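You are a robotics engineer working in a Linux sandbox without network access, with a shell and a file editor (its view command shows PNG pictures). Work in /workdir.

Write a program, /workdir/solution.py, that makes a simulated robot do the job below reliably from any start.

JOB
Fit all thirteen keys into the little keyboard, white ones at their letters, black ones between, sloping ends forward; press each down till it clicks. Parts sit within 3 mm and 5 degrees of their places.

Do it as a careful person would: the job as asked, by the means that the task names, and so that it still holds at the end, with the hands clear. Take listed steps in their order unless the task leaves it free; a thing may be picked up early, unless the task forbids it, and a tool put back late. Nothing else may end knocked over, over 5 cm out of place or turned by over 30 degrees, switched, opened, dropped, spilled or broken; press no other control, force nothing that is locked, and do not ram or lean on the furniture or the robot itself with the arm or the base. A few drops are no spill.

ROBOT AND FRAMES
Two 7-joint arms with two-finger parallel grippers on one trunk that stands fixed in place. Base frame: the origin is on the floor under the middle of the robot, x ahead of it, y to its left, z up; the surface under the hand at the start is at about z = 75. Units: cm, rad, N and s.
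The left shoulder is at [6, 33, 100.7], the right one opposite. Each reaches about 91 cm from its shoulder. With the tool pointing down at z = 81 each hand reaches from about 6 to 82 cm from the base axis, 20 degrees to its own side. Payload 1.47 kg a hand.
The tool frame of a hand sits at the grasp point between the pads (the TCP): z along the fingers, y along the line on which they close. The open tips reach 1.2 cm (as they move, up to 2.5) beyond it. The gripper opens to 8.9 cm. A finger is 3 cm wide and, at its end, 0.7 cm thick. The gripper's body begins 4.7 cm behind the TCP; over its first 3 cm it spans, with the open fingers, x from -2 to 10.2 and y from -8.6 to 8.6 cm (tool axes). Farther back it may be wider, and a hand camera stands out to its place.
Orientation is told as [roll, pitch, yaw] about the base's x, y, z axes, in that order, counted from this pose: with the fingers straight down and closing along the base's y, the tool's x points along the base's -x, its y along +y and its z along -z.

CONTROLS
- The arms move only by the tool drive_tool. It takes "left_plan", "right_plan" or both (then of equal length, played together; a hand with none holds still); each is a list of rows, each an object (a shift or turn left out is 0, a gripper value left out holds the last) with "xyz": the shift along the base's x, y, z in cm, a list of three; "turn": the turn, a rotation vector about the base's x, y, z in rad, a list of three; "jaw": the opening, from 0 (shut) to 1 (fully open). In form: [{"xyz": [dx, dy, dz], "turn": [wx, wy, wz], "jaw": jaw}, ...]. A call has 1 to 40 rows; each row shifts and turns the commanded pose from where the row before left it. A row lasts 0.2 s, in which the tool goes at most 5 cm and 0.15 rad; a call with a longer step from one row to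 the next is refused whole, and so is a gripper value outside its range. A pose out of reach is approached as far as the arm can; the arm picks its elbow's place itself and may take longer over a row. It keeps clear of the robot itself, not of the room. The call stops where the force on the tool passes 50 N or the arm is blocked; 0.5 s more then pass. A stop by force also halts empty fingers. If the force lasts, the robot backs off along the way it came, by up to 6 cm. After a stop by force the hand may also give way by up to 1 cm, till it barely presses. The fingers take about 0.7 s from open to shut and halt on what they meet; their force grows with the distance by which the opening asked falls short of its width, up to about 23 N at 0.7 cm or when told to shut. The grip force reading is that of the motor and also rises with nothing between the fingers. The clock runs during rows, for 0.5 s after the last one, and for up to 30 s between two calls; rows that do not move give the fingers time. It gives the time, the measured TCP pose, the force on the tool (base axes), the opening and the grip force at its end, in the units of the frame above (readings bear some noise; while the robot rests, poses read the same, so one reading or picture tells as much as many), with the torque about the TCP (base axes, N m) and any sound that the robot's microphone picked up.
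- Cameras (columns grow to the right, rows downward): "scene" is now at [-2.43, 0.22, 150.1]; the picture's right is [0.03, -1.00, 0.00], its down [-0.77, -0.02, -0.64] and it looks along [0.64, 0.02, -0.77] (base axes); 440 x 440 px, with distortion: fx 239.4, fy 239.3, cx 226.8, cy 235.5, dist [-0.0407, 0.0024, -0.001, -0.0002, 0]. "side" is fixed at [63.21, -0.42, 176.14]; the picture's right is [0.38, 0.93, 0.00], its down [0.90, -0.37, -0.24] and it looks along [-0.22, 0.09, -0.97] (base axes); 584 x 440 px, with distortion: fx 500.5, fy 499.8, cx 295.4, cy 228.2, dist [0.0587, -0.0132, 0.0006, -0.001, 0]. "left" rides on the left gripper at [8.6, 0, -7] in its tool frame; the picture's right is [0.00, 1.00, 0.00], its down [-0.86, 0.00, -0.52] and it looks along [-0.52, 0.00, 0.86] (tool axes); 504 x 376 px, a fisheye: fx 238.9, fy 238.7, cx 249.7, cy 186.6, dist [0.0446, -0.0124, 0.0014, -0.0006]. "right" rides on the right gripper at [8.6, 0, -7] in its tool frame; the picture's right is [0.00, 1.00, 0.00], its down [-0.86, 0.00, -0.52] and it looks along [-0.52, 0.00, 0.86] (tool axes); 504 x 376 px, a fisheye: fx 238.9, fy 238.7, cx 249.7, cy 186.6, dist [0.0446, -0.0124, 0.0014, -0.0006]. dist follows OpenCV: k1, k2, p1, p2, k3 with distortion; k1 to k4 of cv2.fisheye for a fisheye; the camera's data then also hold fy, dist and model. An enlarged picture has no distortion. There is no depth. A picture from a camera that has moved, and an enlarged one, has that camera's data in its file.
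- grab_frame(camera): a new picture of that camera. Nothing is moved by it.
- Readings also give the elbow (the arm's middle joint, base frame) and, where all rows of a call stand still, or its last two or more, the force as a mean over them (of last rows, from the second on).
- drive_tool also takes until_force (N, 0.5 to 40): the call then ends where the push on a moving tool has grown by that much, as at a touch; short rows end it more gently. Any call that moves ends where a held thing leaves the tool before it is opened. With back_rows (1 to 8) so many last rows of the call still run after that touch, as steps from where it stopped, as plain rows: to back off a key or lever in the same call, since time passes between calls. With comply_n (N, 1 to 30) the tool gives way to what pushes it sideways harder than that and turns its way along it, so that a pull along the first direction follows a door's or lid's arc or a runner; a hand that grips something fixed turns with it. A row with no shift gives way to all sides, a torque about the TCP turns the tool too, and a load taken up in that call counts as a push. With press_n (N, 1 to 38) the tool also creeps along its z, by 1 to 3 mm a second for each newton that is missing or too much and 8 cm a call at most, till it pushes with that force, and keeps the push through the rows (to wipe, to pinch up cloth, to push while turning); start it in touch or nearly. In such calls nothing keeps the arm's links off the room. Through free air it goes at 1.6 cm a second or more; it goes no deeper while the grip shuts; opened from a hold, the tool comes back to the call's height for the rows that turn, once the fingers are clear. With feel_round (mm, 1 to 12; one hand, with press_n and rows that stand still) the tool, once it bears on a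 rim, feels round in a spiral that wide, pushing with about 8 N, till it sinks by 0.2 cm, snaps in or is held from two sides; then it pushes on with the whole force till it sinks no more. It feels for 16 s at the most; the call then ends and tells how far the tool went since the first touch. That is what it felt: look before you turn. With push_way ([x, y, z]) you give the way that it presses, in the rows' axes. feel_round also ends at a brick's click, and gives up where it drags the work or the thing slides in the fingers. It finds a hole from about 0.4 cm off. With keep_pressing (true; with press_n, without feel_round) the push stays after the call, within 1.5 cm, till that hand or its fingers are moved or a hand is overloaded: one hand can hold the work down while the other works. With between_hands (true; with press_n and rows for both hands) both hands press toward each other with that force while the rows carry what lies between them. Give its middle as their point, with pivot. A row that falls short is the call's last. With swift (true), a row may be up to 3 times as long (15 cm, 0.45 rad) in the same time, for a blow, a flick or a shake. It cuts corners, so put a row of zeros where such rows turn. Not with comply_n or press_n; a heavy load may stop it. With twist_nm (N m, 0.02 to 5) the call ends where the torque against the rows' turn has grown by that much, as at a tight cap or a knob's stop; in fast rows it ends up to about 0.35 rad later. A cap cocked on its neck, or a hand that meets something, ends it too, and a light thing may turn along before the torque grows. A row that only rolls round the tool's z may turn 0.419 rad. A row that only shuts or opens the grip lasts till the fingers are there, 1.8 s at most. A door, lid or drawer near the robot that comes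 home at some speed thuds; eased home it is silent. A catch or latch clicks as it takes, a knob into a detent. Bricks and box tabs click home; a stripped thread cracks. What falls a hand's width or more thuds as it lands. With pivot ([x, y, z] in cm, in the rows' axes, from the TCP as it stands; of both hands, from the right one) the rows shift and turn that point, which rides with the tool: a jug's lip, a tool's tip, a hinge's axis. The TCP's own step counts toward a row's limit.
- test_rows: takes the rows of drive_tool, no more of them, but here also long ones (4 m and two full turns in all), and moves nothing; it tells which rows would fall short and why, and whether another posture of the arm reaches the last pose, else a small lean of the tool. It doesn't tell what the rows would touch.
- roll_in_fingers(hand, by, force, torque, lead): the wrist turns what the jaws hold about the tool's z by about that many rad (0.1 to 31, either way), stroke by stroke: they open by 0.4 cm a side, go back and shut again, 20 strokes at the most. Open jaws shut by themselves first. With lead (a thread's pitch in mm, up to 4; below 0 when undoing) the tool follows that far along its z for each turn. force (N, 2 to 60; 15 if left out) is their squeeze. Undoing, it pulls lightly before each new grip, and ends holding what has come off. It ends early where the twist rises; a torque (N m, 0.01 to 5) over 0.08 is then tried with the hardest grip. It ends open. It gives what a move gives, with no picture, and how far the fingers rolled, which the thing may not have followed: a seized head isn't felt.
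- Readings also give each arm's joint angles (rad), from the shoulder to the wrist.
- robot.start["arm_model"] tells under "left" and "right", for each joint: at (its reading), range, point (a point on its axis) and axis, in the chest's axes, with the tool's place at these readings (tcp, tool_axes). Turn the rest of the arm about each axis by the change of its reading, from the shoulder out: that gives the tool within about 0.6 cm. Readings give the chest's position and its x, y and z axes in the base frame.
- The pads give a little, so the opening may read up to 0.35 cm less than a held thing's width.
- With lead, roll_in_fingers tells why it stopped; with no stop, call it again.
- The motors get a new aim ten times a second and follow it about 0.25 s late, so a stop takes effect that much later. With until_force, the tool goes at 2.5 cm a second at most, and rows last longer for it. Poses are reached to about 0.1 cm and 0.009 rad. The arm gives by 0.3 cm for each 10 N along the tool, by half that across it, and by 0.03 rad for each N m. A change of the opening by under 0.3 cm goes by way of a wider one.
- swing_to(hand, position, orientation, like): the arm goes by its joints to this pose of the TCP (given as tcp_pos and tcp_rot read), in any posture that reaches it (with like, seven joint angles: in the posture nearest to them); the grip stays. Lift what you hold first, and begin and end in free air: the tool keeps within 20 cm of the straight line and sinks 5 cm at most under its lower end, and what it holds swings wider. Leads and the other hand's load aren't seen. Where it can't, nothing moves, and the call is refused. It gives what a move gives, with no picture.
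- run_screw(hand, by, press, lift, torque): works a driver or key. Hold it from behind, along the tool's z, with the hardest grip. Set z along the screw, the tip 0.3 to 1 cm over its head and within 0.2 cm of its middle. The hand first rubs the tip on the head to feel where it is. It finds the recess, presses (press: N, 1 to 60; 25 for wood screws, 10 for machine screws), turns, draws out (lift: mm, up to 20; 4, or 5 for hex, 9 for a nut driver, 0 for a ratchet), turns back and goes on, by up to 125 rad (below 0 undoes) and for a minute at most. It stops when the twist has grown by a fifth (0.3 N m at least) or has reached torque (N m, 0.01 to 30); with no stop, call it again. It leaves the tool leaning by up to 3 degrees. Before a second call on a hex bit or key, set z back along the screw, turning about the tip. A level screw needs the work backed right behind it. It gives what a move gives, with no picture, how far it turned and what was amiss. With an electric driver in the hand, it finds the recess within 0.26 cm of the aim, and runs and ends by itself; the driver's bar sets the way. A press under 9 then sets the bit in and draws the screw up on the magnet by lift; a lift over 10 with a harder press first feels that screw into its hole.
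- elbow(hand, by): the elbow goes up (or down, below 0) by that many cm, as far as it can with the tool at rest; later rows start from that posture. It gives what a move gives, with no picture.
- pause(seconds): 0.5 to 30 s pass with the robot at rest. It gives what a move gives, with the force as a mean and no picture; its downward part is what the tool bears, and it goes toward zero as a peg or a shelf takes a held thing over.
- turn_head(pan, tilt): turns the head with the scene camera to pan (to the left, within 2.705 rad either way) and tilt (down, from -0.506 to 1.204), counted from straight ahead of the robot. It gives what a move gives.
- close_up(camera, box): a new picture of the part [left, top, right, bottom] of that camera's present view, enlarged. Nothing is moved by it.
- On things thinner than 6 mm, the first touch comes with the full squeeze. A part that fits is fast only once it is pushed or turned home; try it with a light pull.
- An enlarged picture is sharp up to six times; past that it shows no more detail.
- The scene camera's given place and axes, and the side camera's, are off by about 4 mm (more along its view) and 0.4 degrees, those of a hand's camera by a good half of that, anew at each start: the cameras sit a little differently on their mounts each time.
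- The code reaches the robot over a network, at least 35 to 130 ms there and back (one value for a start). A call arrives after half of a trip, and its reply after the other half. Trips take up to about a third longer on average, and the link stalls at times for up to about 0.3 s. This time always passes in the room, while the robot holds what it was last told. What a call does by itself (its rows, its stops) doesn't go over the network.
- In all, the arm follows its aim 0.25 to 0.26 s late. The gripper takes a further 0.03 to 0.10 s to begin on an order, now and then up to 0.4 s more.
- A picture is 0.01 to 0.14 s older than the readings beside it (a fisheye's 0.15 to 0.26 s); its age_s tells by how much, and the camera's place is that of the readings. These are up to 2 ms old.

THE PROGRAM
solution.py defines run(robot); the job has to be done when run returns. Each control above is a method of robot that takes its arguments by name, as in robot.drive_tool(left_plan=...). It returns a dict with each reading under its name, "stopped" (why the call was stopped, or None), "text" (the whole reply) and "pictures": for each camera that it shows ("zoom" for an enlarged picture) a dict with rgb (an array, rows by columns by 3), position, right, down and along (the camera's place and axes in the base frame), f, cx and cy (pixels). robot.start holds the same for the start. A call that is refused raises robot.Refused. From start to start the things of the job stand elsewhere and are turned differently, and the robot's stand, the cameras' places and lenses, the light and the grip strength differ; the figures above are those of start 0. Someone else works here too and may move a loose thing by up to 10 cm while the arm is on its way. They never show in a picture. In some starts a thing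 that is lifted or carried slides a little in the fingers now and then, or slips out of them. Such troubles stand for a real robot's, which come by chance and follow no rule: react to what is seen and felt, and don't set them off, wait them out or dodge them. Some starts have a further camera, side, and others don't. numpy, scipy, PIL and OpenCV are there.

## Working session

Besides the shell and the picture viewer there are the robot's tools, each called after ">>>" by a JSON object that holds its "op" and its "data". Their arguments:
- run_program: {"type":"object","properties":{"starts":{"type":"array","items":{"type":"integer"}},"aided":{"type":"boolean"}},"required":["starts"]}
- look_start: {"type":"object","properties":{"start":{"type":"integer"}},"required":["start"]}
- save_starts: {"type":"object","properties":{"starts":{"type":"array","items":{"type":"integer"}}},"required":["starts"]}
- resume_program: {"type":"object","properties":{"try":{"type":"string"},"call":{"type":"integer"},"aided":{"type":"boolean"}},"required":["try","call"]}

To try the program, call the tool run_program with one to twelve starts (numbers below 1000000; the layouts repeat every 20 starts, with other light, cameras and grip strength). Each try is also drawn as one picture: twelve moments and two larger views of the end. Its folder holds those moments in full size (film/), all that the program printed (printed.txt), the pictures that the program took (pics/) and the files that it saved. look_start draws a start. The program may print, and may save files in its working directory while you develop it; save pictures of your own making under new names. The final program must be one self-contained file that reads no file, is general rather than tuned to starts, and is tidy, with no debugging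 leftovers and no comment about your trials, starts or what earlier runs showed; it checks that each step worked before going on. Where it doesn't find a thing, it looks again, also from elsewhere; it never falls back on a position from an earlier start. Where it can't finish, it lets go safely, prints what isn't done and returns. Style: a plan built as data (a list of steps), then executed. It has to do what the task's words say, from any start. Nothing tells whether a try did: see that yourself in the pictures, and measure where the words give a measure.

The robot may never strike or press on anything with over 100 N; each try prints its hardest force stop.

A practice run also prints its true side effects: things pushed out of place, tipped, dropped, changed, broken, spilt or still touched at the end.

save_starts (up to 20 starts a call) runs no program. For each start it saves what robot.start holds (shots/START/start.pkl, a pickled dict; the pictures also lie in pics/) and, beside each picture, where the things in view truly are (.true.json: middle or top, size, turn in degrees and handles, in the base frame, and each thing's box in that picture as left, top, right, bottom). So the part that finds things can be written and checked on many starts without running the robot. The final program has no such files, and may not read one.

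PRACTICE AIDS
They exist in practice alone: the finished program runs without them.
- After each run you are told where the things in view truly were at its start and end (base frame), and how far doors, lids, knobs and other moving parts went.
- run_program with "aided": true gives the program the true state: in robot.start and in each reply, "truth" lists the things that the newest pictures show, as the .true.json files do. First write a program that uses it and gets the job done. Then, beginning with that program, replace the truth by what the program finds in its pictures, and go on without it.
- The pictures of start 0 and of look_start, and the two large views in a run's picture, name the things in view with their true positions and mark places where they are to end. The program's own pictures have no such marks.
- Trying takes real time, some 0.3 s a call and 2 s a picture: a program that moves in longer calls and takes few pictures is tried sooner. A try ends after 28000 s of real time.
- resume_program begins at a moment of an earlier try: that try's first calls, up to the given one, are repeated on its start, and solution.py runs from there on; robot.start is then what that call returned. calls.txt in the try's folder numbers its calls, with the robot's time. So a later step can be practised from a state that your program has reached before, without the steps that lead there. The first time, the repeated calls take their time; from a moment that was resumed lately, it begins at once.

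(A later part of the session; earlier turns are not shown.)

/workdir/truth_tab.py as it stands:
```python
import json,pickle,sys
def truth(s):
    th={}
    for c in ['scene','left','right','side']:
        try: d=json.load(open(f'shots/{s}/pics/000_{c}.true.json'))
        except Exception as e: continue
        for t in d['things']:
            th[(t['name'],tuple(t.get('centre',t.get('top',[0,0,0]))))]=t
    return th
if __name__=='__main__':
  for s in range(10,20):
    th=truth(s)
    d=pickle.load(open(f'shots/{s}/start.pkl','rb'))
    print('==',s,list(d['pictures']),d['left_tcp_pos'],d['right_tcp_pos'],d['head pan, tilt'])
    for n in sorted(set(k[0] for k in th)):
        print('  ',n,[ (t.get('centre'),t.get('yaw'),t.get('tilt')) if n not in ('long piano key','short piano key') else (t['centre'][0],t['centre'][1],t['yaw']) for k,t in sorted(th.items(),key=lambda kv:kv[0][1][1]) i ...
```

```bash
cd /workdir && sed -i "s#f'shots/#f'/workdir/shots/#g" truth_tab.py && cd dev && python3 t4.py $(seq 0 19)
```

```text
0 left 4.3s B:0.96/0.87(0.2,-0) D:0.97/0.85(0.2,0) F:0.92/0.75(0.2,0) A:0.97/0.73(0.3,-0) E:0.39/0.39(X) E:0.51/0.51(X) E:0.35/0.34(X) E:0.45/0.43(X) F:0.43/0.39(X) F:0.39/0.36(X) E:0.39/0.38(X) D:0.29/0.25(X) E:0.44/0.39(X) high C:0.30/0.29(X) high C:0.58/0.56(X) A:0.31/0.28(X) A:0.38/0.37(X) A:0.29/0.26(X) high C:0.59/0.50(X) E:0.65/0.63(X) high C:0.60/0.51(X) F:0.38/0.20(X) E:0.27/0.25(X) high C:0.23/0.23(X) B:0.40/0.38(X) B:0.29/0.27(X) C#:0.22/0.17(X) C#:0.27/0.23(X) C#:1.00/1.00(0.3,179) C#:0.97/0.96(0.2,0) C#:0.31/0.30(X) C#:0.54/0.50(X) C#:0.31/0.28(X) C#:0.45/0.43(X) C#:0.63/0.62(X) C#:0.70/0.67(X) C#:0.35/0.31(X) C#:0.92/0.89(X) C#:0.95/0.91(X) C#:0.91/0.75(X) C#:0.63/0.58(X) C#:0.94/0.89(X) C#:0.31/0.27(X) C#:0.40/0.37(X) C#:0.00/0.00(X)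 C#:0.67/0.64(X) C#:0.40/0.39(X) C#:0.61/0.59(X) C#:0.76/0.69(X) C#:0.47/0.44(X) C#:0.94/0.94(X) C#:0.37/0.32(X) C#:0.49/0.46(X) C#:0.66/0.59(X) C#:0.30/0.23(X) C#:0.66/0.64(X) C#:0.79/0.78(X) C#:0.29/0.24(X) C#:0.48/0.42(X) C#:0.00/0.00(X) C#:0.26/0.19(X) C#:0.51/0.24(X) C#:0.00/0.00(X) C#:0.72/0.69(X) C#:0.50/0.41(X) C#:0.00/0.00(X)
0 right 4.6s high C:0.98/0.87(0.1,0) C:0.98/0.89(0.1,0) G:0.94/0.91(0.2,0) E:0.98/0.91(0.1,0) G:0.49/0.48(X) D:0.43/0.38(X) A:0.46/0.40(X) C:0.51/0.50(X) B:0.49/0.48(X) high C:0.35/0.29(X) C:0.48/0.47(X) E:0.38/0.34(X) E:0.36/0.31(X) E:0.52/0.50(X) F:0.20/0.19(X) F:0.24/0.22(X) F:0.35/0.34(X) A:0.34/0.26(X) G:0.28/0.28(X) C:0.33/0.31(X) F:0.38/0.35(X) F:0.30/0.30(X) high C:0.59/0.53(X) E:0.40/0.34(X) high C:0.57/0.47(X) high C:0.22/0.21(X) E:0.33/0.29(X) F:0.22/0.22(X) C#:0.91/0.85(0.3,179) C#:0.53/0.43(X) C#:0.45/0.41(X) C#:0.31/0.25(X) C#:0.80/0.80(0.3,180) C#:0.93/0.88(0.1,1) C#:0.00/0.00(X) C#:0.00/0.00(X) C#:0.61/0.49(X) C#:0.50/0.43(X) C#:0.59/0.55(X) C#:0.56/0.53(X) C#:0.61/0.60(X) C#:0.77/0.61(X) C#:0.73/0.55(X) C#:0.72/0.70(X) C#:0.59/0.57(X) C#:0.53/0.50(X) C#:0.49/0.48(X) C#:0.70/0.67(X) C#:0.69/0.62(X) C#:0.58/0.54(X) C#:0.67/0.63(X) C#:0.49/0.46(X) C#:0.30/0.30(X) C#:0.50/0.48(X) C#:0.00/0.00(X) C#:0.37/0.30(X) C#:0.62/0.60(X) C#:0.35/0.35(X) C#:0.21/0.21(X) C#:0.66/0.65(X) C#:0.48/0.45(X) C#:0.75/0.69(X) C#:0.59/0.55(X) C#:0.00/0.00(X) C#:0.54/0.49(X) C#:0.51/0.47(X) C#:0.41/0.38(X) C#:0.57/0.53(X) C#:0.00/0.00(X) C#:0.41/0.28(X) C#:0.61/0.57(X) C#:0.41/0.41(X) C#:0.53/0.36(X) C#:0.40/0.39(X)
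1 left 2.9s D:0.88/0.85(0.2,0) B:0.89/0.84(0.2,0) A:0.91/0.73(0.1,0) F:0.92/0.78(0.1,0) D:0.34/0.34(X) B:0.56/0.55(X) B:0.48/0.45(X) A:0.42/0.34(X) B:0.32/0.30(X) G:0.36/0.34(X) G:0.40/0.39(X) E:0.38/0.38(X) E:0.49/0.44(X) E:0.52/0.45(X) B:0.42/0.41(X) high C:0.60/0.54(X) E:0.30/0.22(X) high C:0.62/0.56(X) high C:0.59/0.53(X) C#:0.97/0.95(X) C#:0.83/0.83(X) C#:1.00/1.00(0.3,-179) C#:1.00/1.00(0.2,-179) C#:0.66/0.63(X) C#:0.44/0.43(X) C#:0.78/0.74(X) C#:0.36/0.34(X) C#:0.91/0.80(X) C#:0.35/0.34(X) C#:0.30/0.27(X) C#:0.42/0.41(X) C#:0.50/0.43(X) C#:0.43/0.31(X) C#:0.37/0.37(X) C#:0.28/0.27(X) C#:0.49/0.47(X) C#:0.63/0.59(X) C#:0.43/0.42(X) C#:0.40/0.39(X) C#:0.63/0.58(X) C#:0.92/0.89(X) C#:0.25/0.24(X) C#:0.77/0.76(X) C#:0.72/0.62(X) C#:0.31/0.29(X) C#:0.79/0.64(X) C#:0.00/0.00(X) C#:0.30/0.28(X) C#:0.27/0.26(X) C#:0.62/0.59(X) C#:0.30/0.28(X) C#:0.77/0.75(X) C#:0.87/0.83(X) C#:0.77/0.70(X) C#:0.38/0.35(X) C#:0.58/0.45(X) C#:0.88/0.77(X) C#:0.56/0.43(X) C#:0.65/0.61(X) C#:0.85/0.84(X) C#:0.67/0.60(X) C#:0.55/0.50(X) C#:0.31/0.25(X)
1 right 5.0s high C:0.98/0.87(0.1,-0) E:0.97/0.91(0.1,-0) C:0.98/0.86(0.1,-0) G:0.93/0.90(0.1,-0) G:0.49/0.47(X) B:0.48/0.48(X) A:0.37/0.36(X) B:0.39/0.36(X) C:0.34/0.34(X) F:0.34/0.32(X) F:0.34/0.29(X) F:0.26/0.21(X) E:0.30/0.29(X) high C:0.41/0.40(X) E:0.30/0.29(X) B:0.46/0.42(X) F:0.21/0.19(X) A:0.33/0.30(X) A:0.36/0.31(X) A:0.38/0.33(X) B:0.52/0.52(X) B:0.39/0.34(X) A:0.29/0.28(X) high C:0.41/0.39(X) C:0.25/0.21(X) F:0.30/0.22(X) E:0.46/0.43(X) C:0.22/0.19(X) C:0.22/0.22(X) high C:0.62/0.50(X) high C:0.56/0.49(X) high C:0.62/0.50(X) C:0.35/0.35(X) C#:0.97/0.97(0.1,179) C#:1.00/1.00(0.1,-180) C#:0.63/0.61(0.6,-175) C#:0.41/0.41(X) C#:0.44/0.40(X) C#:0.41/0.37(X) C#:0.33/0.30(X) C#:0.57/0.55(X) C#:0.56/0.54(X) C#:0.40/0.40(X) C#:0.00/0.00(X) C#:0.00/0.00(X)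 C#:0.63/0.58(X) C#:0.47/0.43(X) C#:0.63/0.63(X) C#:0.56/0.54(X) C#:0.00/0.00(X) C#:0.64/0.58(X) C#:0.53/0.35(X) C#:0.38/0.25(X) C#:0.31/0.31(X) C#:0.73/0.54(X) C#:0.43/0.37(X) C#:0.70/0.68(X) C#:0.60/0.58(X) C#:0.27/0.26(X) C#:0.71/0.44(X) C#:0.00/0.00(X) C#:0.59/0.55(X) C#:0.65/0.60(X) C#:0.37/0.34(X) C#:0.00/0.00(X) C#:0.34/0.28(X) C#:0.40/0.40(X) C#:0.80/0.67(X) C#:0.46/0.42(X) C#:0.55/0.49(X) C#:0.48/0.43(X) C#:0.30/0.28(X) C#:0.52/0.48(X) C#:0.24/0.24(X) C#:0.38/0.26(X) C#:0.56/0.47(X) C#:0.43/0.37(X) C#:0.50/0.50(X)
2 left 3.2s A:0.89/0.76(0.6,-0) D:0.88/0.84(0.5,0) B:0.88/0.84(0.5,0) F:0.90/0.74(0.6,-0) A:0.51/0.51(X) A:0.41/0.40(X) B:0.43/0.41(X) A:0.48/0.37(X) E:0.51/0.46(X) E:0.44/0.43(X) E:0.37/0.34(X) C:0.38/0.38(X) G:0.42/0.40(X) B:0.41/0.40(X) high C:0.51/0.40(1.3,149) C:0.30/0.29(X) E:0.18/0.14(X) C:0.14/0.13(X) C#:0.80/0.78(X) C#:1.00/1.00(0.6,-179) C#:0.63/0.61(X) C#:0.31/0.28(X) C#:0.67/0.54(X) C#:1.00/1.00(0.6,-179) C#:0.45/0.40(X) C#:0.53/0.53(X) C#:0.71/0.60(X) C#:0.37/0.21(X) C#:0.44/0.42(X) C#:0.89/0.66(X) C#:0.70/0.59(X) C#:0.45/0.40(X) C#:0.31/0.28(X) C#:0.42/0.41(X) C#:0.43/0.43(X) C#:0.51/0.50(X) C#:0.52/0.50(X) C#:0.58/0.55(X) C#:0.40/0.17(X) C#:0.53/0.45(X) C#:0.79/0.78(X) C#:0.37/0.32(X) C#:0.69/0.63(X) C#:0.53/0.49(X) C#:0.45/0.44(X) C#:0.23/0.22(X) C#:0.88/0.87(X) C#:0.42/0.37(X) C#:0.28/0.27(X) C#:0.84/0.77(X) C#:0.59/0.53(X) C#:0.31/0.24(X) C#:0.79/0.76(X) C#:0.30/0.29(X) C#:0.56/0.45(X) C#:0.73/0.71(X) C#:0.00/0.00(X) C#:0.60/0.54(X) C#:0.62/0.58(X) C#:0.49/0.43(X) C#:0.56/0.53(X) C#:0.62/0.57(X) C#:0.65/0.53(X) C#:0.80/0.63(X) C#:0.73/0.67(X)
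2 right 4.2s high C:0.97/0.86(0.4,-0) E:0.95/0.88(0.4,-0) C:0.97/0.89(0.4,-0) G:0.90/0.88(0.4,-0) A:0.35/0.34(X) B:0.51/0.49(X) E:0.32/0.30(X) E:0.47/0.43(X) D:0.46/0.45(X) B:0.41/0.36(X) A:0.40/0.37(X) A:0.34/0.31(X) C:0.25/0.23(X) A:0.39/0.32(X) B:0.29/0.25(X) high C:0.48/0.48(X) F:0.31/0.30(X) E:0.49/0.43(X) A:0.31/0.30(X) A:0.38/0.37(X) E:0.46/0.43(X) F:0.43/0.36(X) D:0.36/0.32(X) high C:0.29/0.23(X) B:0.47/0.46(X) high C:0.27/0.24(X) C#:1.00/0.95(0.4,-1) C#:0.51/0.46(X) C#:0.57/0.53(X) C#:0.99/0.98(0.4,-1) C#:0.74/0.66(X) C#:0.94/0.93(0.4,-1) C#:0.25/0.24(X) C#:0.47/0.42(X) C#:0.90/0.87(X) C#:0.66/0.52(X) C#:0.51/0.49(X) C#:0.57/0.34(X) C#:0.62/0.59(X) C#:0.27/0.21(X) C#:0.63/0.60(X) C#:0.50/0.50(X) C#:0.46/0.44(X) C#:0.43/0.42(X) C#:0.53/0.51(X) C#:0.38/0.37(X) C#:0.52/0.47(X) C#:0.63/0.57(X) C#:0.54/0.51(X) C#:0.57/0.53(X) C#:0.49/0.47(X) C#:0.50/0.48(X) C#:0.58/0.49(X) C#:0.41/0.37(X) C#:0.00/0.00(X) C#:0.72/0.61(X) C#:0.53/0.50(X) C#:0.19/0.17(X) C#:0.57/0.31(X) C#:0.66/0.61(X)
3 left 4.3s D:0.94/0.88(0.1,-0) B:0.91/0.83(0.2,0) F:0.87/0.74(0.2,0) A:0.91/0.74(0.2,-0) high C:0.50/0.35(X) B:0.56/0.55(X) high C:0.46/0.44(X) F:0.46/0.43(X) F:0.45/0.44(X) B:0.44/0.43(X) A:0.42/0.41(X) F:0.37/0.33(X) high C:0.58/0.51(X) A:0.52/0.50(X) F:0.53/0.52(X) high C:0.53/0.52(X) F:0.35/0.28(X) A:0.50/0.45(X) high C:0.53/0.51(X) high C:0.52/0.51(X) A:0.52/0.50(X) high C:0.59/0.53(X) E:0.33/0.29(X) high C:0.54/0.52(X) C#:0.34/0.27(X) C#:0.37/0.32(X) C#:0.63/0.60(0.8,-168) C#:0.33/0.32(X) C#:0.55/0.51(X) C#:0.50/0.42(X) C#:0.80/0.73(0.6,179) C#:0.50/0.47(X) C#:0.63/0.56(X) C#:0.64/0.43(X) C#:0.50/0.45(X) C#:0.58/0.57(1.4,-165) C#:0.70/0.64(X) C#:0.87/0.87(X) C#:0.45/0.40(X) C#:0.81/0.80(X) C#:0.34/0.34(X) C#:0.70/0.65(X) C#:0.45/0.36(X) C#:0.93/0.92(X) C#:0.55/0.46(X) C#:0.85/0.84(X)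 C#:0.32/0.22(X) C#:0.90/0.89(X) C#:0.30/0.19(X) C#:0.42/0.39(X) C#:0.71/0.68(X) C#:0.38/0.34(X) C#:0.64/0.63(X) C#:0.70/0.63(X) C#:0.56/0.55(X) C#:0.69/0.58(X) C#:0.74/0.52(X) C#:0.78/0.75(X) C#:0.70/0.68(X) C#:0.56/0.48(X) C#:0.34/0.28(X) C#:0.54/0.50(X) C#:0.85/0.83(X) C#:0.00/0.00(X) C#:0.61/0.57(X) C#:0.55/0.53(X) C#:0.51/0.49(X) C#:0.33/0.33(X) C#:0.68/0.66(X) C#:0.70/0.66(X) C#:0.50/0.30(X) C#:0.39/0.34(X) C#:0.00/0.00(X) C#:0.52/0.50(X) C#:0.42/0.30(X) C#:0.50/0.49(X) C#:0.00/0.00(X) C#:0.62/0.60(X)
3 right 4.7s high C:0.97/0.84(0.3,-0) E:0.95/0.88(0.4,0) C:0.95/0.87(0.4,-0) G:0.89/0.87(0.4,0) B:0.53/0.50(X) C:0.37/0.34(X) B:0.44/0.43(X) F:0.41/0.39(X) B:0.44/0.43(X) B:0.49/0.45(X) high C:0.33/0.30(X) high C:0.31/0.25(X) A:0.41/0.41(X) G:0.39/0.36(X) E:0.31/0.30(X) F:0.33/0.29(X) G:0.27/0.24(X) A:0.38/0.38(X) high C:0.61/0.55(X) E:0.41/0.41(X) high C:0.57/0.48(X) C:0.44/0.44(X) E:0.29/0.25(1.8,150) high C:0.27/0.25(X) A:0.51/0.46(X) F:0.30/0.23(X) high C:0.60/0.49(X) E:0.60/0.59(X) high C:0.60/0.53(X) C#:0.65/0.57(X) C#:0.58/0.52(X) C#:0.43/0.42(X) C#:1.00/0.98(0.3,179) C#:0.35/0.30(X) C#:0.63/0.46(X) C#:1.00/1.00(0.4,180) C#:0.50/0.49(X) C#:0.55/0.52(X) C#:0.63/0.60(X) C#:1.00/0.99(0.3,-1) C#:0.45/0.39(X) C#:0.48/0.46(X) C#:0.70/0.70(X) C#:0.43/0.41(X) C#:0.69/0.62(X) C#:0.48/0.46(X) C#:0.68/0.57(X) C#:0.00/0.00(X) C#:0.50/0.00(X) C#:0.72/0.69(X) C#:0.37/0.36(X) C#:0.80/0.78(X) C#:0.66/0.46(X) C#:0.00/0.00(X) C#:0.30/0.29(X) C#:0.22/0.18(X) C#:0.63/0.54(X) C#:0.58/0.52(X) C#:0.63/0.57(X) C#:0.63/0.58(X) C#:0.32/0.31(X) C#:0.40/0.37(X) C#:0.63/0.43(X) C#:0.00/0.00(X) C#:0.38/0.38(X) C#:0.67/0.63(X) C#:0.42/0.38(X)
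4 left 4.1s D:0.92/0.85(0.5,-0) B:0.88/0.83(0.5,0) F:0.86/0.78(0.5,0) A:0.90/0.74(0.6,-0) G:0.34/0.33(X) F:0.45/0.44(X) high C:0.56/0.53(X) F:0.48/0.46(X) F:0.46/0.46(X) G:0.48/0.47(X) G:0.44/0.42(X) high C:0.40/0.40(X) F:0.52/0.52(X) high C:0.56/0.50(X) F:0.55/0.55(X) high C:0.57/0.53(X) A:0.53/0.52(X) F:0.41/0.37(X) high C:0.58/0.50(X) B:0.29/0.29(X) A:0.54/0.45(X) F:0.45/0.35(X) high C:0.56/0.50(X) high C:0.57/0.53(X) A:0.35/0.29(X) high C:0.54/0.53(X) C#:0.32/0.31(X) C#:0.37/0.37(X) C#:0.32/0.32(X) C#:0.67/0.66(X) C#:0.34/0.33(X) C#:0.96/0.91(X) C#:0.36/0.36(X) C#:0.97/0.96(X) C#:0.98/0.97(0.5,-180) C#:0.62/0.49(X) C#:0.93/0.92(0.9,-0) C#:0.68/0.65(1.4,167) C#:0.18/0.17(X) C#:0.77/0.71(X) C#:0.49/0.46(X) C#:0.75/0.73(X) C#:0.53/0.51(X) C#:0.59/0.48(X) C#:0.73/0.71(X) C#:0.65/0.62(X) C#:0.65/0.63(X) C#:0.45/0.45(X) C#:0.39/0.37(X) C#:0.60/0.57(X) C#:0.62/0.62(X) C#:0.43/0.38(X) C#:0.36/0.21(X) C#:0.46/0.39(X) C#:0.83/0.83(X) C#:0.43/0.39(X) C#:0.49/0.46(X) C#:0.51/0.51(X) C#:0.41/0.35(X) C#:0.56/0.48(X) C#:0.48/0.43(X) C#:0.44/0.43(X) C#:0.00/0.00(X) C#:0.63/0.61(X) C#:0.67/0.62(X) C#:0.53/0.50(X) C#:0.43/0.43(X) C#:0.49/0.44(X) C#:0.54/0.47(X)
4 right 4.6s high C:0.90/0.78(0.1,0) E:0.85/0.82(0.3,0) C:0.85/0.80(0.2,0) G:0.82/0.82(0.2,-0) E:0.54/0.54(X) G:0.35/0.35(X) A:0.46/0.42(X) B:0.40/0.38(X) E:0.48/0.47(X) E:0.31/0.28(X) F:0.25/0.23(X) B:0.47/0.46(X) F:0.31/0.28(X) A:0.23/0.22(X) high C:0.32/0.30(X) B:0.43/0.43(X) E:0.53/0.50(X) B:0.34/0.27(X) high C:0.60/0.52(X) high C:0.29/0.27(X) D:0.37/0.35(X) high C:0.44/0.32(X) high C:0.53/0.50(X) B:0.23/0.17(X) E:0.54/0.51(X) A:0.24/0.21(X) high C:0.42/0.41(X) high C:0.47/0.47(X) C:0.22/0.22(X) C#:1.00/1.00(0.3,179) C#:0.61/0.57(X) C#:0.48/0.46(X) C#:1.00/1.00(0.2,179) C#:1.00/0.97(0.3,179) C#:0.53/0.43(X) C#:0.37/0.37(X)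 C#:0.63/0.49(X) C#:0.81/0.72(X) C#:0.80/0.69(X) C#:0.78/0.62(X) C#:0.46/0.43(X) C#:0.80/0.71(X) C#:0.54/0.51(X) C#:0.45/0.45(X) C#:0.00/0.00(X) C#:0.52/0.42(X) C#:0.57/0.52(X) C#:0.37/0.34(X) C#:0.66/0.52(X) C#:0.80/0.73(X) C#:0.43/0.43(X) C#:0.45/0.35(X) C#:0.66/0.61(X) C#:0.45/0.37(X) C#:0.50/0.50(X) C#:0.51/0.46(X) C#:0.41/0.39(X) C#:0.49/0.47(X) C#:0.82/0.77(X) C#:0.68/0.65(X) C#:0.29/0.25(X) C#:0.63/0.50(X) C#:0.37/0.36(X) C#:0.00/0.00(X) C#:0.24/0.21(X) C#:0.40/0.33(X) C#:0.55/0.51(X) C#:0.44/0.37(X)
5 left 4.5s D:0.91/0.84(0.1,-0) A:0.91/0.75(0.1,-0) A:0.86/0.85(0.4,-2) F:0.84/0.72(0.4,0) E:0.55/0.52(X) E:0.51/0.49(X) E:0.50/0.44(X) B:0.38/0.37(X) F:0.51/0.49(X) A:0.19/0.18(X) D:0.35/0.35(X) high C:0.57/0.50(X) C:0.42/0.41(X) G:0.38/0.37(X) E:0.54/0.51(X) high C:0.56/0.51(X) F:0.54/0.54(X) B:0.54/0.52(X) B:0.41/0.38(X) F:0.62/0.53(X) C:0.53/0.35(X) F:0.50/0.46(X) high C:0.55/0.49(X) F:0.53/0.53(X) A:0.50/0.42(X) high C:0.53/0.49(X) high C:0.48/0.45(X) C#:0.50/0.49(X) C#:0.91/0.91(X) C#:0.83/0.80(X) C#:0.40/0.29(X) C#:0.35/0.32(X) C#:0.93/0.92(0.5,1) C#:0.31/0.30(X) C#:0.95/0.95(0.1,-179) C#:0.35/0.30(X) C#:0.45/0.35(X) C#:0.52/0.48(X) C#:0.44/0.40(X) C#:0.44/0.43(X) C#:0.80/0.72(X) C#:0.38/0.33(X) C#:0.80/0.77(X) C#:0.42/0.41(X) C#:0.79/0.74(X) C#:0.70/0.70(X) C#:0.43/0.39(X) C#:0.54/0.41(X) C#:0.59/0.59(X) C#:0.76/0.75(X) C#:0.34/0.32(X) C#:0.70/0.56(X) C#:0.45/0.43(X) C#:0.63/0.54(X) C#:0.65/0.60(X) C#:0.56/0.53(X) C#:0.67/0.62(X) C#:0.74/0.66(X) C#:0.66/0.64(X) C#:0.47/0.43(X) C#:0.74/0.65(X) C#:0.74/0.73(X) C#:0.57/0.56(X) C#:0.47/0.47(X) C#:0.00/0.00(X) C#:0.47/0.43(X) C#:0.56/0.51(X) C#:0.40/0.37(X) C#:0.34/0.30(X) C#:0.57/0.52(X) C#:0.00/0.00(X) C#:0.84/0.72(X) C#:0.00/0.00(X) C#:0.50/0.48(X) C#:0.57/0.56(X) C#:0.57/0.45(X) C#:0.00/0.00(X) C#:0.57/0.55(X)
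5 right 4.7s high C:0.96/0.83(0.2,-0) C:0.96/0.88(0.3,-1) E:0.91/0.83(0.2,0) G:0.89/0.86(0.4,-1) E:0.61/0.60(X) C:0.54/0.53(X) E:0.47/0.45(X) high C:0.33/0.30(X) B:0.43/0.41(X) E:0.51/0.48(X) A:0.30/0.29(X) F:0.44/0.40(X) C:0.38/0.37(X) high C:0.53/0.48(X) F:0.46/0.45(X) high C:0.57/0.50(X) high C:0.51/0.44(X) A:0.58/0.56(X) high C:0.37/0.35(X) high C:0.53/0.49(X) C:0.46/0.44(X) F:0.59/0.54(X) F:0.49/0.49(X) C:0.28/0.23(X) F:0.53/0.51(X) high C:0.49/0.43(X) F:0.32/0.30(X) D:0.32/0.26(X) high C:0.54/0.53(X) B:0.60/0.56(X) E:0.36/0.34(X) C:0.31/0.28(X) G:0.39/0.39(X) C#:0.79/0.78(X) C#:0.48/0.44(X) C#:0.77/0.76(X) C#:0.43/0.40(X) C#:0.65/0.56(X) C#:0.97/0.97(0.7,-180) C#:0.97/0.97(0.2,-179) C#:0.94/0.93(0.4,-1) C#:0.40/0.33(X) C#:1.00/1.00(0.3,179) C#:0.43/0.40(X) C#:0.78/0.73(X) C#:0.62/0.58(X) C#:0.38/0.38(X) C#:0.48/0.38(X) C#:0.57/0.47(X) C#:0.77/0.74(X) C#:0.73/0.55(X) C#:0.63/0.57(X) C#:0.61/0.54(X) C#:0.00/0.00(X) C#:0.54/0.50(X) C#:0.43/0.37(X) C#:0.56/0.50(X) C#:0.60/0.52(X) C#:0.00/0.00(X) C#:0.36/0.33(X) C#:0.49/0.46(X) C#:0.85/0.23(X) C#:0.50/0.49(X) C#:0.63/0.62(X) C#:0.60/0.40(X) C#:0.57/0.53(X) C#:0.59/0.57(X) C#:0.47/0.46(X)
6 left 4.1s D:0.91/0.85(0.2,0) B:0.87/0.83(0.3,0) A:0.92/0.76(0.2,0) F:0.87/0.77(0.4,0) G:0.38/0.36(X) B:0.50/0.50(X) high C:0.56/0.53(X) A:0.47/0.46(X) G:0.49/0.48(X) G:0.45/0.44(X) E:0.41/0.40(X) G:0.45/0.42(X) E:0.34/0.33(X) A:0.33/0.31(X) high C:0.59/0.53(X) A:0.42/0.42(X) high C:0.53/0.52(X) high C:0.57/0.53(X) D:0.53/0.50(X) F:0.55/0.53(X) A:0.53/0.50(X) F:0.51/0.50(X) F:0.37/0.36(X) A:0.41/0.30(X) high C:0.52/0.51(X) high C:0.54/0.52(X) B:0.37/0.34(X) C#:0.41/0.36(X) C#:0.36/0.35(X) C#:0.36/0.35(X) C#:0.54/0.50(X) C#:0.58/0.56(X) C#:1.00/1.00(0.5,-179) C#:0.37/0.34(X) C#:0.40/0.19(X) C#:0.83/0.75(X) C#:0.40/0.35(X) C#:1.00/1.00(0.3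,-180) C#:0.54/0.53(X) C#:0.65/0.57(X) C#:0.66/0.62(X) C#:0.25/0.23(X) C#:0.45/0.44(X) C#:0.48/0.42(X) C#:0.55/0.39(X) C#:0.70/0.70(X) C#:0.35/0.34(X) C#:0.39/0.36(X) C#:0.57/0.55(X) C#:0.39/0.32(X) C#:0.58/0.54(X) C#:0.54/0.51(X) C#:0.55/0.42(X) C#:0.59/0.57(X) C#:0.43/0.40(X) C#:0.67/0.55(X) C#:0.68/0.63(X) C#:0.50/0.50(X) C#:0.51/0.50(X) C#:0.43/0.37(X) C#:0.00/0.00(X) C#:0.37/0.26(X) C#:0.42/0.37(X) C#:0.69/0.56(X) C#:0.81/0.80(X) C#:0.67/0.67(X) C#:0.32/0.31(X) C#:0.56/0.56(X) C#:0.47/0.30(X) C#:0.86/0.79(X)
< truncated lines 14-27 >
...90/0.90(X) C#:0.40/0.38(X) C#:0.43/0.42(X) C#:0.74/0.70(X) C#:0.80/0.78(X) C#:0.62/0.38(X) C#:0.39/0.32(X) C#:0.49/0.43(X) C#:0.37/0.37(X)
13 right 3.6s high C:0.97/0.83(0.1,0) E:0.95/0.89(0.1,0) C:0.96/0.89(0.1,0) G:0.92/0.89(0.1,0) A:0.43/0.36(X) A:0.41/0.39(X) B:0.43/0.41(X) B:0.41/0.39(X) C:0.39/0.37(X) A:0.39/0.38(X) F:0.28/0.26(X) F:0.38/0.35(X) A:0.32/0.24(X) A:0.35/0.34(X) G:0.47/0.46(X) E:0.33/0.31(X) E:0.46/0.45(X) C:0.22/0.21(X) E:0.46/0.38(X) E:0.57/0.50(X) F:0.25/0.20(1.9,-34) B:0.46/0.45(X) F:0.31/0.29(X) E:0.45/0.43(X) E:0.24/0.24(X) C#:0.93/0.91(0.2,0) C#:0.38/0.34(X) C#:0.50/0.49(X) C#:0.38/0.31(X) C#:0.61/0.41(X) C#:0.93/0.90(0.2,179) C#:0.99/0.99(0.2,180) C#:0.46/0.46(X) C#:0.34/0.32(X) C#:0.43/0.36(X) C#:0.47/0.43(X) C#:0.48/0.43(X) C#:0.54/0.48(X) C#:0.49/0.48(X) C#:0.58/0.52(X) C#:0.65/0.58(X) C#:0.62/0.61(X) C#:0.55/0.49(X) C#:0.79/0.72(X) C#:0.61/0.45(X) C#:0.37/0.34(X) C#:0.58/0.53(X) C#:0.68/0.58(X) C#:0.44/0.30(X) C#:0.53/0.44(X) C#:0.82/0.78(X) C#:0.33/0.31(X) C#:0.34/0.31(X) C#:0.54/0.53(X) C#:0.53/0.39(X) C#:0.40/0.37(X) C#:0.40/0.40(X) C#:0.55/0.52(X)
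14 left 3.2s B:0.95/0.87(0.3,0) D:0.96/0.82(0.2,0) F:0.96/0.78(0.3,0) A:0.97/0.74(0.3,0) F:0.48/0.37(X) B:0.51/0.49(X) E:0.41/0.40(X) A:0.44/0.43(X) A:0.45/0.45(X) C:0.46/0.45(X) high C:0.33/0.33(X) B:0.23/0.19(X) E:0.41/0.38(X) E:0.44/0.42(X) E:0.44/0.40(X) E:0.54/0.49(X) F:0.38/0.35(X) D:0.48/0.37(X) B:0.29/0.28(X) high C:0.21/0.16(X) E:0.47/0.38(X) F:0.43/0.38(X) C#:1.00/1.00(0.3,-179) C#:1.00/0.98(0.2,-1) C#:0.48/0.36(X) C#:0.71/0.54(X) C#:0.50/0.44(X) C#:0.30/0.22(X) C#:0.47/0.42(X) C#:0.30/0.17(X) C#:0.27/0.26(X) C#:0.46/0.42(X) C#:0.45/0.43(X) C#:0.44/0.41(X) C#:0.26/0.23(X) C#:0.35/0.33(X) C#:0.40/0.33(X) C#:0.83/0.82(X) C#:0.44/0.39(X) C#:0.40/0.36(X) C#:0.52/0.41(X) C#:0.90/0.85(X) C#:0.68/0.65(X) C#:0.43/0.39(X) C#:0.50/0.47(X) C#:0.00/0.00(X) C#:0.97/0.90(X) C#:0.59/0.50(X) C#:0.52/0.51(X) C#:0.51/0.45(X) C#:0.43/0.35(X) C#:0.24/0.00(X) C#:0.10/0.10(X) C#:0.42/0.42(X) C#:0.45/0.43(X) C#:0.40/0.37(X) C#:0.00/0.00(X) C#:0.43/0.40(X) C#:0.00/0.00(X)
14 right 4.2s high C:0.96/0.85(0.3,0) E:0.96/0.90(0.3,0) C:0.97/0.88(0.3,-0) G:0.92/0.89(0.3,-0) B:0.40/0.39(X) E:0.46/0.46(X) B:0.52/0.50(X) F:0.42/0.40(X) high C:0.37/0.29(X) high C:0.31/0.30(X) E:0.34/0.26(X) A:0.34/0.33(X) high C:0.62/0.50(X) A:0.35/0.32(X) E:0.47/0.46(X) B:0.36/0.35(X) E:0.38/0.38(X) E:0.38/0.37(X) B:0.44/0.43(X) A:0.48/0.44(X) high C:0.59/0.53(X) high C:0.58/0.56(X) A:0.44/0.43(X) A:0.44/0.43(X) B:0.20/0.14(X) E:0.31/0.26(X) E:0.30/0.30(X) E:0.45/0.42(X) high C:0.30/0.29(X) G:0.31/0.30(X) F:0.54/0.48(X) C#:0.89/0.86(0.1,-0) C#:1.00/1.00(0.2,-179) C#:0.67/0.62(0.5,-175) C#:0.31/0.29(X) C#:0.33/0.32(X) C#:0.56/0.52(X) C#:0.00/0.00(X) C#:0.00/0.00(X) C#:0.00/0.00(X) C#:0.76/0.75(X) C#:0.51/0.39(X) C#:0.43/0.31(X) C#:0.50/0.49(X) C#:0.62/0.59(X) C#:0.51/0.51(X) C#:0.66/0.44(X) C#:0.62/0.56(X) C#:0.91/0.73(X)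 C#:0.61/0.49(X) C#:0.53/0.49(X) C#:0.57/0.51(X) C#:0.45/0.41(X) C#:0.54/0.54(X) C#:0.00/0.00(X) C#:0.56/0.56(X) C#:0.51/0.50(X) C#:0.66/0.66(X) C#:0.40/0.36(X) C#:0.00/0.00(X) C#:0.68/0.65(X) C#:0.50/0.50(X) C#:0.58/0.54(X) C#:0.80/0.76(X) C#:0.69/0.65(X) C#:0.49/0.42(X) C#:0.49/0.27(X) C#:0.87/0.79(X)
15 left 4.0s D:0.94/0.83(0.4,0) B:0.93/0.84(0.4,0) A:0.95/0.75(0.4,-0) F:0.96/0.77(0.3,0) high C:0.54/0.52(X) G:0.37/0.35(X) E:0.44/0.43(X) A:0.47/0.46(X) high C:0.47/0.40(X) F:0.43/0.42(X) F:0.45/0.40(X) A:0.16/0.14(X) high C:0.10/0.10(X) C:0.36/0.35(X) high C:0.51/0.49(X) F:0.51/0.49(X) high C:0.54/0.53(X) A:0.54/0.53(X) F:0.37/0.34(X) F:0.50/0.49(X) A:0.55/0.53(X) high C:0.53/0.51(X) B:0.51/0.50(X) B:0.31/0.29(X) B:0.27/0.25(X) B:0.51/0.49(X) high C:0.41/0.32(X) high C:0.54/0.50(X) A:0.36/0.35(X) C#:0.30/0.30(X) C#:0.41/0.38(X) C#:0.34/0.31(X) C#:0.29/0.19(X) C#:0.49/0.45(X) C#:0.93/0.88(0.6,1) C#:1.00/1.00(0.5,-179) C#:0.90/0.86(X) C#:0.76/0.70(X) C#:0.60/0.58(X) C#:0.59/0.53(X) C#:0.68/0.67(X) C#:0.58/0.54(X) C#:0.79/0.75(X) C#:0.84/0.79(X) C#:0.56/0.56(X) C#:0.50/0.45(X) C#:0.35/0.34(X) C#:0.66/0.64(X) C#:0.51/0.49(X) C#:0.62/0.59(X) C#:0.46/0.43(X) C#:0.69/0.66(X) C#:0.00/0.00(X) C#:0.54/0.45(X) C#:0.53/0.50(X) C#:0.53/0.50(X) C#:0.49/0.48(X) C#:0.00/0.00(X) C#:0.60/0.44(X) C#:0.57/0.43(X) C#:0.62/0.61(X) C#:0.77/0.55(X) C#:0.66/0.56(X) C#:0.57/0.57(X) C#:0.44/0.43(X) C#:0.00/0.00(X) C#:0.46/0.43(X) C#:0.61/0.59(X) C#:0.57/0.51(X) C#:0.59/0.53(X) C#:0.00/0.00(X) C#:0.00/0.00(X) C#:0.46/0.45(X) C#:0.59/0.55(X) C#:0.34/0.27(X) C#:0.63/0.59(X) C#:0.63/0.63(X) C#:0.00/0.00(X)
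15 right 5.6s high C:0.90/0.77(0.3,-1) C:0.89/0.81(0.4,-0) G:0.85/0.84(0.4,-0) E:0.89/0.84(0.2,-0) B:0.44/0.43(X) A:0.48/0.48(X) F:0.36/0.36(X) A:0.45/0.43(X) high C:0.52/0.51(X) high C:0.52/0.51(X) E:0.46/0.43(X) E:0.46/0.44(X) high C:0.51/0.48(X) B:0.33/0.29(X) B:0.45/0.44(X) A:0.28/0.27(X) high C:0.38/0.31(X) A:0.42/0.40(X) E:0.63/0.59(X) E:0.41/0.38(X) E:0.40/0.37(X) F:0.45/0.44(X) high C:0.56/0.53(X) high C:0.52/0.52(X) G:0.40/0.39(X) high C:0.59/0.51(X) B:0.49/0.48(X) F:0.50/0.49(X) high C:0.57/0.47(X) E:0.52/0.51(X) high C:0.30/0.28(X) high C:0.52/0.46(X) F:0.50/0.49(X) high C:0.56/0.50(X) A:0.36/0.33(X) C:0.53/0.53(X) E:0.37/0.36(X) E:0.43/0.37(X) E:0.47/0.44(X) F:0.49/0.43(X) high C:0.40/0.38(X) D:0.50/0.50(X) C#:1.00/0.94(0.4,-0) C#:0.77/0.74(X) C#:1.00/0.95(0.4,-180) C#:0.58/0.58(X) C#:0.63/0.61(X) C#:0.50/0.40(X) C#:0.45/0.41(X) C#:0.57/0.45(X) C#:0.95/0.93(0.2,-1) C#:0.74/0.66(1.2,171) C#:0.68/0.68(X) C#:0.63/0.50(X) C#:0.74/0.49(X) C#:0.49/0.45(X) C#:0.58/0.51(X) C#:0.59/0.50(X) C#:0.53/0.43(X) C#:0.48/0.47(X) C#:0.47/0.44(X) C#:0.63/0.63(X) C#:0.65/0.64(X) C#:0.43/0.30(X) C#:0.59/0.53(X) C#:0.47/0.41(X) C#:0.65/0.52(X) C#:0.58/0.57(X) C#:0.45/0.43(X) C#:0.68/0.56(X) C#:0.57/0.55(X) C#:0.55/0.47(X) C#:0.57/0.56(X) C#:0.72/0.56(X) C#:0.66/0.48(X) C#:0.37/0.37(X) C#:0.47/0.45(X) C#:0.66/0.62(X) C#:0.71/0.66(X) C#:0.58/0.57(X) C#:0.44/0.40(X) C#:0.60/0.57(X) C#:0.33/0.30(X) C#:0.43/0.43(X) C#:0.62/0.59(X) C#:0.00/0.00(X) C#:0.00/0.00(X) C#:0.00/0.00(X) C#:0.00/0.00(X) C#:0.00/0.00(X) C#:0.43/0.33(X) C#:0.44/0.39(X) C#:0.48/0.27(X) C#:0.59/0.56(X) C#:0.56/0.53(X) C#:0.52/0.47(X)
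16 left 3.7s D:0.92/0.85(0.1,-0) B:0.92/0.84(0.2,0) A:0.94/0.72(0.1,-0) F:0.95/0.76(0.2,0) E:0.35/0.34(X) G:0.43/0.41(X) B:0.55/0.54(X) B:0.32/0.27(X) F:0.37/0.35(X) E:0.51/0.46(X) E:0.39/0.33(X) C:0.41/0.40(X) B:0.47/0.42(X) F:0.42/0.40(X) B:0.46/0.42(X) G:0.20/0.20(X) high C:0.62/0.56(X) A:0.38/0.36(X) E:0.63/0.61(X) high C:0.61/0.52(X) A:0.29/0.22(X) high C:0.60/0.56(X) C:0.23/0.23(X) C#:1.00/1.00(0.0,-179) C#:0.77/0.76(X) C#:1.00/1.00(0.1,-180) C#:0.68/0.65(X) C#:0.33/0.22(X) C#:0.77/0.75(X) C#:0.42/0.37(X) C#:0.87/0.82(X) C#:0.57/0.56(X) C#:0.49/0.49(X) C#:0.72/0.63(X) C#:0.56/0.55(X) C#:0.29/0.17(X) C#:0.31/0.22(X) C#:0.77/0.68(X) C#:0.92/0.91(X) C#:0.35/0.34(X) C#:0.00/0.00(X) C#:0.86/0.85(X) C#:0.94/0.90(X) C#:0.69/0.59(X) C#:0.50/0.41(X) C#:0.00/0.00(X) C#:0.41/0.26(X) C#:0.40/0.37(X) C#:0.72/0.70(X) C#:0.34/0.30(X) C#:0.16/0.13(X) C#:0.73/0.69(X) C#:0.30/0.26(X) C#:0.62/0.58(X) C#:0.44/0.35(X) C#:0.00/0.00(X) C#:0.64/0.63(X) C#:0.56/0.47(X) C#:0.52/0.51(X) C#:0.67/0.64(X) C#:0.39/0.34(X) C#:0.69/0.63(X) C#:0.48/0.47(X)
16 right 4.2s high C:0.96/0.84(0.1,-0) C:0.96/0.88(0.0,-0) E:0.90/0.84(0.0,-0) G:0.89/0.88(0.1,-0) high C:0.35/0.33(X) B:0.52/0.49(X) F:0.37/0.36(X) E:0.37/0.36(X) B:0.41/0.41(X) F:0.44/0.39(X) F:0.36/0.33(X) high C:0.46/0.43(X) F:0.20/0.17(X) F:0.20/0.20(X) high C:0.38/0.31(X) A:0.36/0.34(X) A:0.39/0.28(X) A:0.28/0.27(X) A:0.42/0.37(X) B:0.45/0.43(X) E:0.36/0.31(X) high C:0.27/0.22(X) E:0.56/0.52(X) B:0.30/0.24(X) E:0.20/0.20(X) high C:0.46/0.34(X) B:0.36/0.36(X) high C:0.56/0.50(X) F:0.54/0.50(X) C#:0.43/0.42(X) C#:0.97/0.96(0.1,179) C#:0.93/0.92(0.3,-1) C#:0.45/0.44(X) C#:0.95/0.90(0.3,-1) C#:0.47/0.43(X) C#:0.43/0.37(X) C#:0.58/0.38(X) C#:0.00/0.00(X) C#:0.66/0.62(X) C#:0.60/0.60(X) C#:0.70/0.63(X) C#:0.65/0.48(X) C#:0.26/0.23(X) C#:0.00/0.00(X)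 C#:0.70/0.64(X) C#:0.78/0.72(X) C#:0.65/0.56(X) C#:0.19/0.15(X) C#:0.39/0.38(X) C#:0.65/0.59(X) C#:0.49/0.41(X) C#:0.67/0.65(X) C#:0.47/0.46(X) C#:0.57/0.57(X) C#:0.32/0.31(X) C#:0.54/0.53(X) C#:0.89/0.79(X) C#:0.39/0.28(X) C#:0.53/0.49(X) C#:0.48/0.43(X) C#:0.37/0.37(X) C#:0.47/0.46(X) C#:0.57/0.45(X) C#:0.44/0.43(X) C#:0.43/0.39(X) C#:0.55/0.43(X) C#:0.37/0.20(X) C#:0.92/0.88(X) C#:0.00/0.00(X) C#:0.75/0.73(X) C#:0.54/0.49(X) C#:0.00/0.00(X)
17 left 2.7s D:0.96/0.86(0.2,0) A:0.96/0.72(0.2,-0) F:0.95/0.76(0.3,0) B:0.95/0.87(0.2,0) E:0.44/0.42(X) B:0.52/0.49(X) E:0.50/0.45(X) G:0.46/0.46(X) E:0.46/0.43(X) E:0.44/0.42(X) E:0.39/0.36(X) G:0.59/0.58(X) E:0.44/0.39(X) E:0.30/0.23(X) F:0.55/0.53(X) F:0.17/0.15(X) A:0.27/0.26(X) E:0.57/0.47(X) C#:1.00/0.97(0.3,1) C#:0.43/0.34(X) C#:0.30/0.28(X) C#:0.30/0.30(X) C#:0.97/0.97(0.3,0) C#:0.51/0.38(X) C#:0.27/0.26(X) C#:0.49/0.38(X) C#:0.94/0.86(X) C#:0.94/0.86(X) C#:0.97/0.91(X) C#:0.58/0.58(X) C#:0.74/0.50(X) C#:0.61/0.53(X) C#:0.41/0.25(X) C#:0.42/0.34(X) C#:0.41/0.36(X) C#:0.36/0.35(X) C#:0.22/0.19(X) C#:0.40/0.37(X) C#:0.43/0.37(X) C#:0.41/0.33(X) C#:0.94/0.89(X) C#:0.70/0.67(X) C#:0.57/0.52(X) C#:0.60/0.60(X) C#:0.57/0.40(X) C#:0.55/0.51(X) C#:0.61/0.54(X) C#:0.43/0.33(X) C#:0.43/0.42(X) C#:0.59/0.52(X) C#:0.42/0.41(X) C#:0.33/0.27(X) C#:0.95/0.93(X) C#:0.43/0.26(X)
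17 right 3.7s high C:0.92/0.80(0.2,-0) E:0.90/0.85(0.2,-0) G:0.85/0.84(0.3,-0) C:0.91/0.84(0.2,-0) B:0.45/0.37(X) A:0.40/0.40(X) E:0.48/0.45(X) E:0.47/0.46(X) B:0.48/0.45(X) B:0.51/0.47(X) E:0.48/0.47(X) high C:0.59/0.54(X) D:0.26/0.26(X) high C:0.35/0.26(X) B:0.31/0.29(X) E:0.45/0.42(X) E:0.47/0.44(X) A:0.28/0.25(X) A:0.40/0.37(X) high C:0.53/0.50(X) E:0.49/0.46(X) F:0.24/0.23(X) E:0.40/0.36(X) C:0.23/0.21(X) high C:0.51/0.50(X) F:0.21/0.21(X) C#:0.49/0.48(X) C#:0.43/0.38(X) C#:0.91/0.90(0.2,180) C#:0.99/0.97(0.3,-1) C#:0.51/0.48(X) C#:1.00/1.00(0.3,-179) C#:0.52/0.38(X) C#:0.79/0.76(X) C#:0.57/0.57(X) C#:0.59/0.54(X) C#:0.43/0.42(X) C#:0.78/0.64(X) C#:0.57/0.50(X) C#:0.70/0.65(X) C#:0.72/0.63(X) C#:0.75/0.74(X) C#:0.62/0.56(X) C#:0.61/0.54(X) C#:0.53/0.53(X) C#:0.59/0.59(X) C#:0.63/0.60(X) C#:0.19/0.16(X) C#:0.53/0.51(X) C#:0.50/0.44(X) C#:0.37/0.36(X) C#:0.53/0.50(X) C#:0.51/0.47(X) C#:0.48/0.35(X) C#:0.47/0.42(X) C#:0.73/0.69(X) C#:0.70/0.53(X) C#:0.48/0.41(X) C#:0.73/0.73(X) C#:0.47/0.41(X) C#:0.00/0.00(X) C#:0.15/0.15(X) C#:0.43/0.42(X) C#:0.96/0.96(X) C#:0.35/0.34(X) C#:0.49/0.47(X) C#:0.41/0.37(X) C#:0.46/0.42(X)
18 left 3.2s D:0.96/0.85(0.2,-0) B:0.96/0.87(0.3,0) A:0.98/0.72(0.1,-0) F:0.98/0.77(0.2,0) F:0.38/0.36(X) B:0.50/0.49(X) D:0.39/0.39(X) B:0.48/0.48(X) A:0.37/0.28(X) B:0.27/0.26(X) E:0.45/0.43(X) C:0.37/0.35(X) C:0.42/0.38(X) D:0.26/0.26(X) F:0.35/0.29(X) A:0.36/0.33(X) E:0.41/0.40(X) E:0.27/0.26(X) high C:0.28/0.27(X) E:0.45/0.40(X) A:0.24/0.19(X) C#:1.00/0.94(0.3,-0) C#:0.29/0.27(X) C#:0.21/0.15(X) C#:0.60/0.57(X) C#:0.68/0.57(0.1,178) C#:0.35/0.29(X) C#:0.53/0.53(X) C#:0.27/0.25(X) C#:0.53/0.49(X) C#:0.65/0.62(X) C#:0.38/0.36(X) C#:0.50/0.37(X) C#:0.39/0.39(X) C#:0.45/0.44(X) C#:0.48/0.43(X) C#:0.84/0.78(X) C#:0.38/0.36(X) C#:0.57/0.50(X) C#:0.48/0.41(X)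 C#:0.45/0.43(X) C#:0.32/0.28(X) C#:0.38/0.34(X) C#:0.74/0.70(X) C#:0.30/0.24(X) C#:0.32/0.31(X) C#:0.88/0.81(X) C#:0.57/0.56(X) C#:0.00/0.00(X) C#:0.00/0.00(X) C#:0.62/0.61(X) C#:0.56/0.55(X) C#:0.84/0.82(X) C#:0.38/0.27(X) C#:0.66/0.65(X) C#:0.00/0.00(X) C#:0.88/0.82(X) C#:0.42/0.28(X) C#:0.44/0.42(X) C#:0.49/0.38(X) C#:0.33/0.32(X)
18 right 4.4s high C:0.96/0.84(0.4,0) E:0.92/0.87(0.3,0) C:0.95/0.86(0.4,-0) G:0.88/0.87(0.5,-0) B:0.57/0.55(X) D:0.43/0.43(X) D:0.43/0.43(X) high C:0.44/0.43(X) A:0.40/0.40(X) E:0.49/0.47(X) F:0.38/0.36(X) E:0.31/0.27(X) high C:0.41/0.23(X) G:0.36/0.33(X) F:0.33/0.31(X) A:0.41/0.33(X) E:0.47/0.46(X) A:0.47/0.46(X) A:0.29/0.28(X) E:0.49/0.44(X) B:0.49/0.49(X) B:0.49/0.48(X) high C:0.62/0.52(X) high C:0.54/0.49(X) B:0.29/0.27(X) high C:0.33/0.22(X) F:0.53/0.51(X) high C:0.54/0.52(X) B:0.51/0.24(X) E:0.34/0.31(X) C#:0.73/0.66(0.3,1) C#:0.52/0.50(X) C#:0.47/0.45(X) C#:0.87/0.86(0.4,-180) C#:0.70/0.66(0.4,1) C#:0.44/0.42(X) C#:0.43/0.41(X) C#:0.45/0.42(X) C#:0.58/0.51(X) C#:0.71/0.62(X) C#:0.79/0.74(X) C#:0.44/0.38(X) C#:0.92/0.91(X) C#:0.46/0.34(X) C#:0.79/0.75(X) C#:0.60/0.53(X) C#:0.57/0.54(X) C#:0.65/0.54(X) C#:0.83/0.69(X) C#:0.56/0.42(X) C#:0.53/0.50(X) C#:0.70/0.47(X) C#:0.64/0.58(X) C#:0.87/0.86(X) C#:0.50/0.45(X) C#:0.80/0.77(X) C#:0.49/0.47(X) C#:0.39/0.35(X) C#:0.78/0.76(X) C#:0.67/0.63(X) C#:0.77/0.72(X) C#:0.52/0.48(X) C#:0.00/0.00(X) C#:0.82/0.81(X) C#:0.40/0.37(X) C#:0.43/0.39(X) C#:0.27/0.26(X) C#:0.87/0.82(X) C#:0.25/0.23(X)
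19 left 3.8s D:0.92/0.84(0.1,0) B:0.89/0.84(0.2,0) F:0.90/0.75(0.2,0) A:0.91/0.74(0.1,-0) A:0.42/0.41(X) B:0.55/0.53(X) G:0.50/0.46(X) B:0.50/0.50(X) F:0.60/0.56(X) B:0.36/0.35(X) A:0.26/0.25(X) C:0.37/0.36(X) F:0.55/0.53(X) high C:0.61/0.54(X) high C:0.61/0.57(X) high C:0.61/0.52(X) A:0.38/0.32(X) high C:0.57/0.51(X) high C:0.60/0.56(X) A:0.33/0.32(X) high C:0.64/0.51(X) high C:0.62/0.53(X) E:0.43/0.43(X) F:0.42/0.37(X) C#:0.70/0.70(1.0,-170) C#:0.70/0.63(0.8,168) C#:0.98/0.98(0.1,-179) C#:0.33/0.31(X) C#:0.49/0.47(X) C#:0.57/0.45(X) C#:0.53/0.50(X) C#:0.32/0.31(X) C#:0.33/0.31(X) C#:0.31/0.30(X) C#:0.70/0.63(X) C#:0.35/0.31(X) C#:0.40/0.36(X) C#:0.58/0.56(X) C#:0.51/0.51(X) C#:0.54/0.48(X) C#:0.70/0.70(X) C#:0.73/0.68(X) C#:0.22/0.22(X) C#:0.55/0.50(X) C#:0.52/0.51(X) C#:0.70/0.65(X) C#:0.93/0.92(X) C#:0.71/0.68(X) C#:0.73/0.68(X) C#:0.46/0.45(X) C#:0.91/0.90(X) C#:0.00/0.00(X) C#:0.41/0.40(X) C#:0.14/0.10(X) C#:0.52/0.48(X) C#:0.00/0.00(X) C#:0.00/0.00(X) C#:0.63/0.62(X) C#:0.44/0.43(X) C#:0.44/0.40(X) C#:0.42/0.38(X) C#:0.43/0.40(X) C#:0.43/0.43(X) C#:0.40/0.37(X) C#:0.39/0.36(X) C#:0.50/0.43(X) C#:0.96/0.86(X) C#:0.57/0.52(X) C#:0.00/0.00(X) C#:0.67/0.59(X)
19 right 4.2s high C:0.93/0.82(0.4,-0) E:0.91/0.86(0.5,0) C:0.90/0.81(0.4,-0) G:0.85/0.84(0.5,-0) high C:0.54/0.52(X) high C:0.44/0.20(X) high C:0.44/0.43(X) C:0.31/0.30(X) B:0.36/0.36(X) A:0.39/0.34(X) G:0.36/0.33(X) F:0.33/0.23(X) high C:0.41/0.40(X) B:0.31/0.27(X) E:0.51/0.47(X) E:0.30/0.24(X) high C:0.61/0.54(X) F:0.61/0.55(X) high C:0.30/0.26(X) B:0.21/0.19(X) high C:0.28/0.28(X) E:0.50/0.47(X) A:0.45/0.44(X) E:0.44/0.39(X) F:0.22/0.22(X) A:0.52/0.48(X) B:0.48/0.28(X) C#:0.46/0.43(X) C#:1.00/0.99(0.6,179) C#:0.44/0.43(X) C#:0.41/0.41(X) C#:0.52/0.45(X) C#:1.00/1.00(0.6,179) C#:0.97/0.96(0.6,179) C#:0.64/0.61(X)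 C#:0.54/0.45(X) C#:0.45/0.44(X) C#:0.78/0.74(X) C#:0.56/0.55(X) C#:0.42/0.39(X) C#:0.89/0.89(X) C#:0.85/0.83(X) C#:0.50/0.46(X) C#:0.00/0.00(X) C#:0.57/0.51(X) C#:0.46/0.45(X) C#:0.50/0.43(X) C#:0.71/0.65(X) C#:0.70/0.65(X) C#:0.74/0.69(X) C#:0.78/0.68(X) C#:0.00/0.00(X) C#:0.61/0.44(X) C#:0.53/0.48(X) C#:0.48/0.41(X) C#:0.44/0.43(X) C#:0.00/0.00(X) C#:0.25/0.23(X) C#:0.45/0.37(X) C#:0.00/0.00(X) C#:0.47/0.38(X) C#:0.44/0.43(X) C#:0.00/0.00(X) C#:0.48/0.43(X) C#:0.57/0.55(X) C#:0.70/0.66(X) C#:0.45/0.41(X)
```

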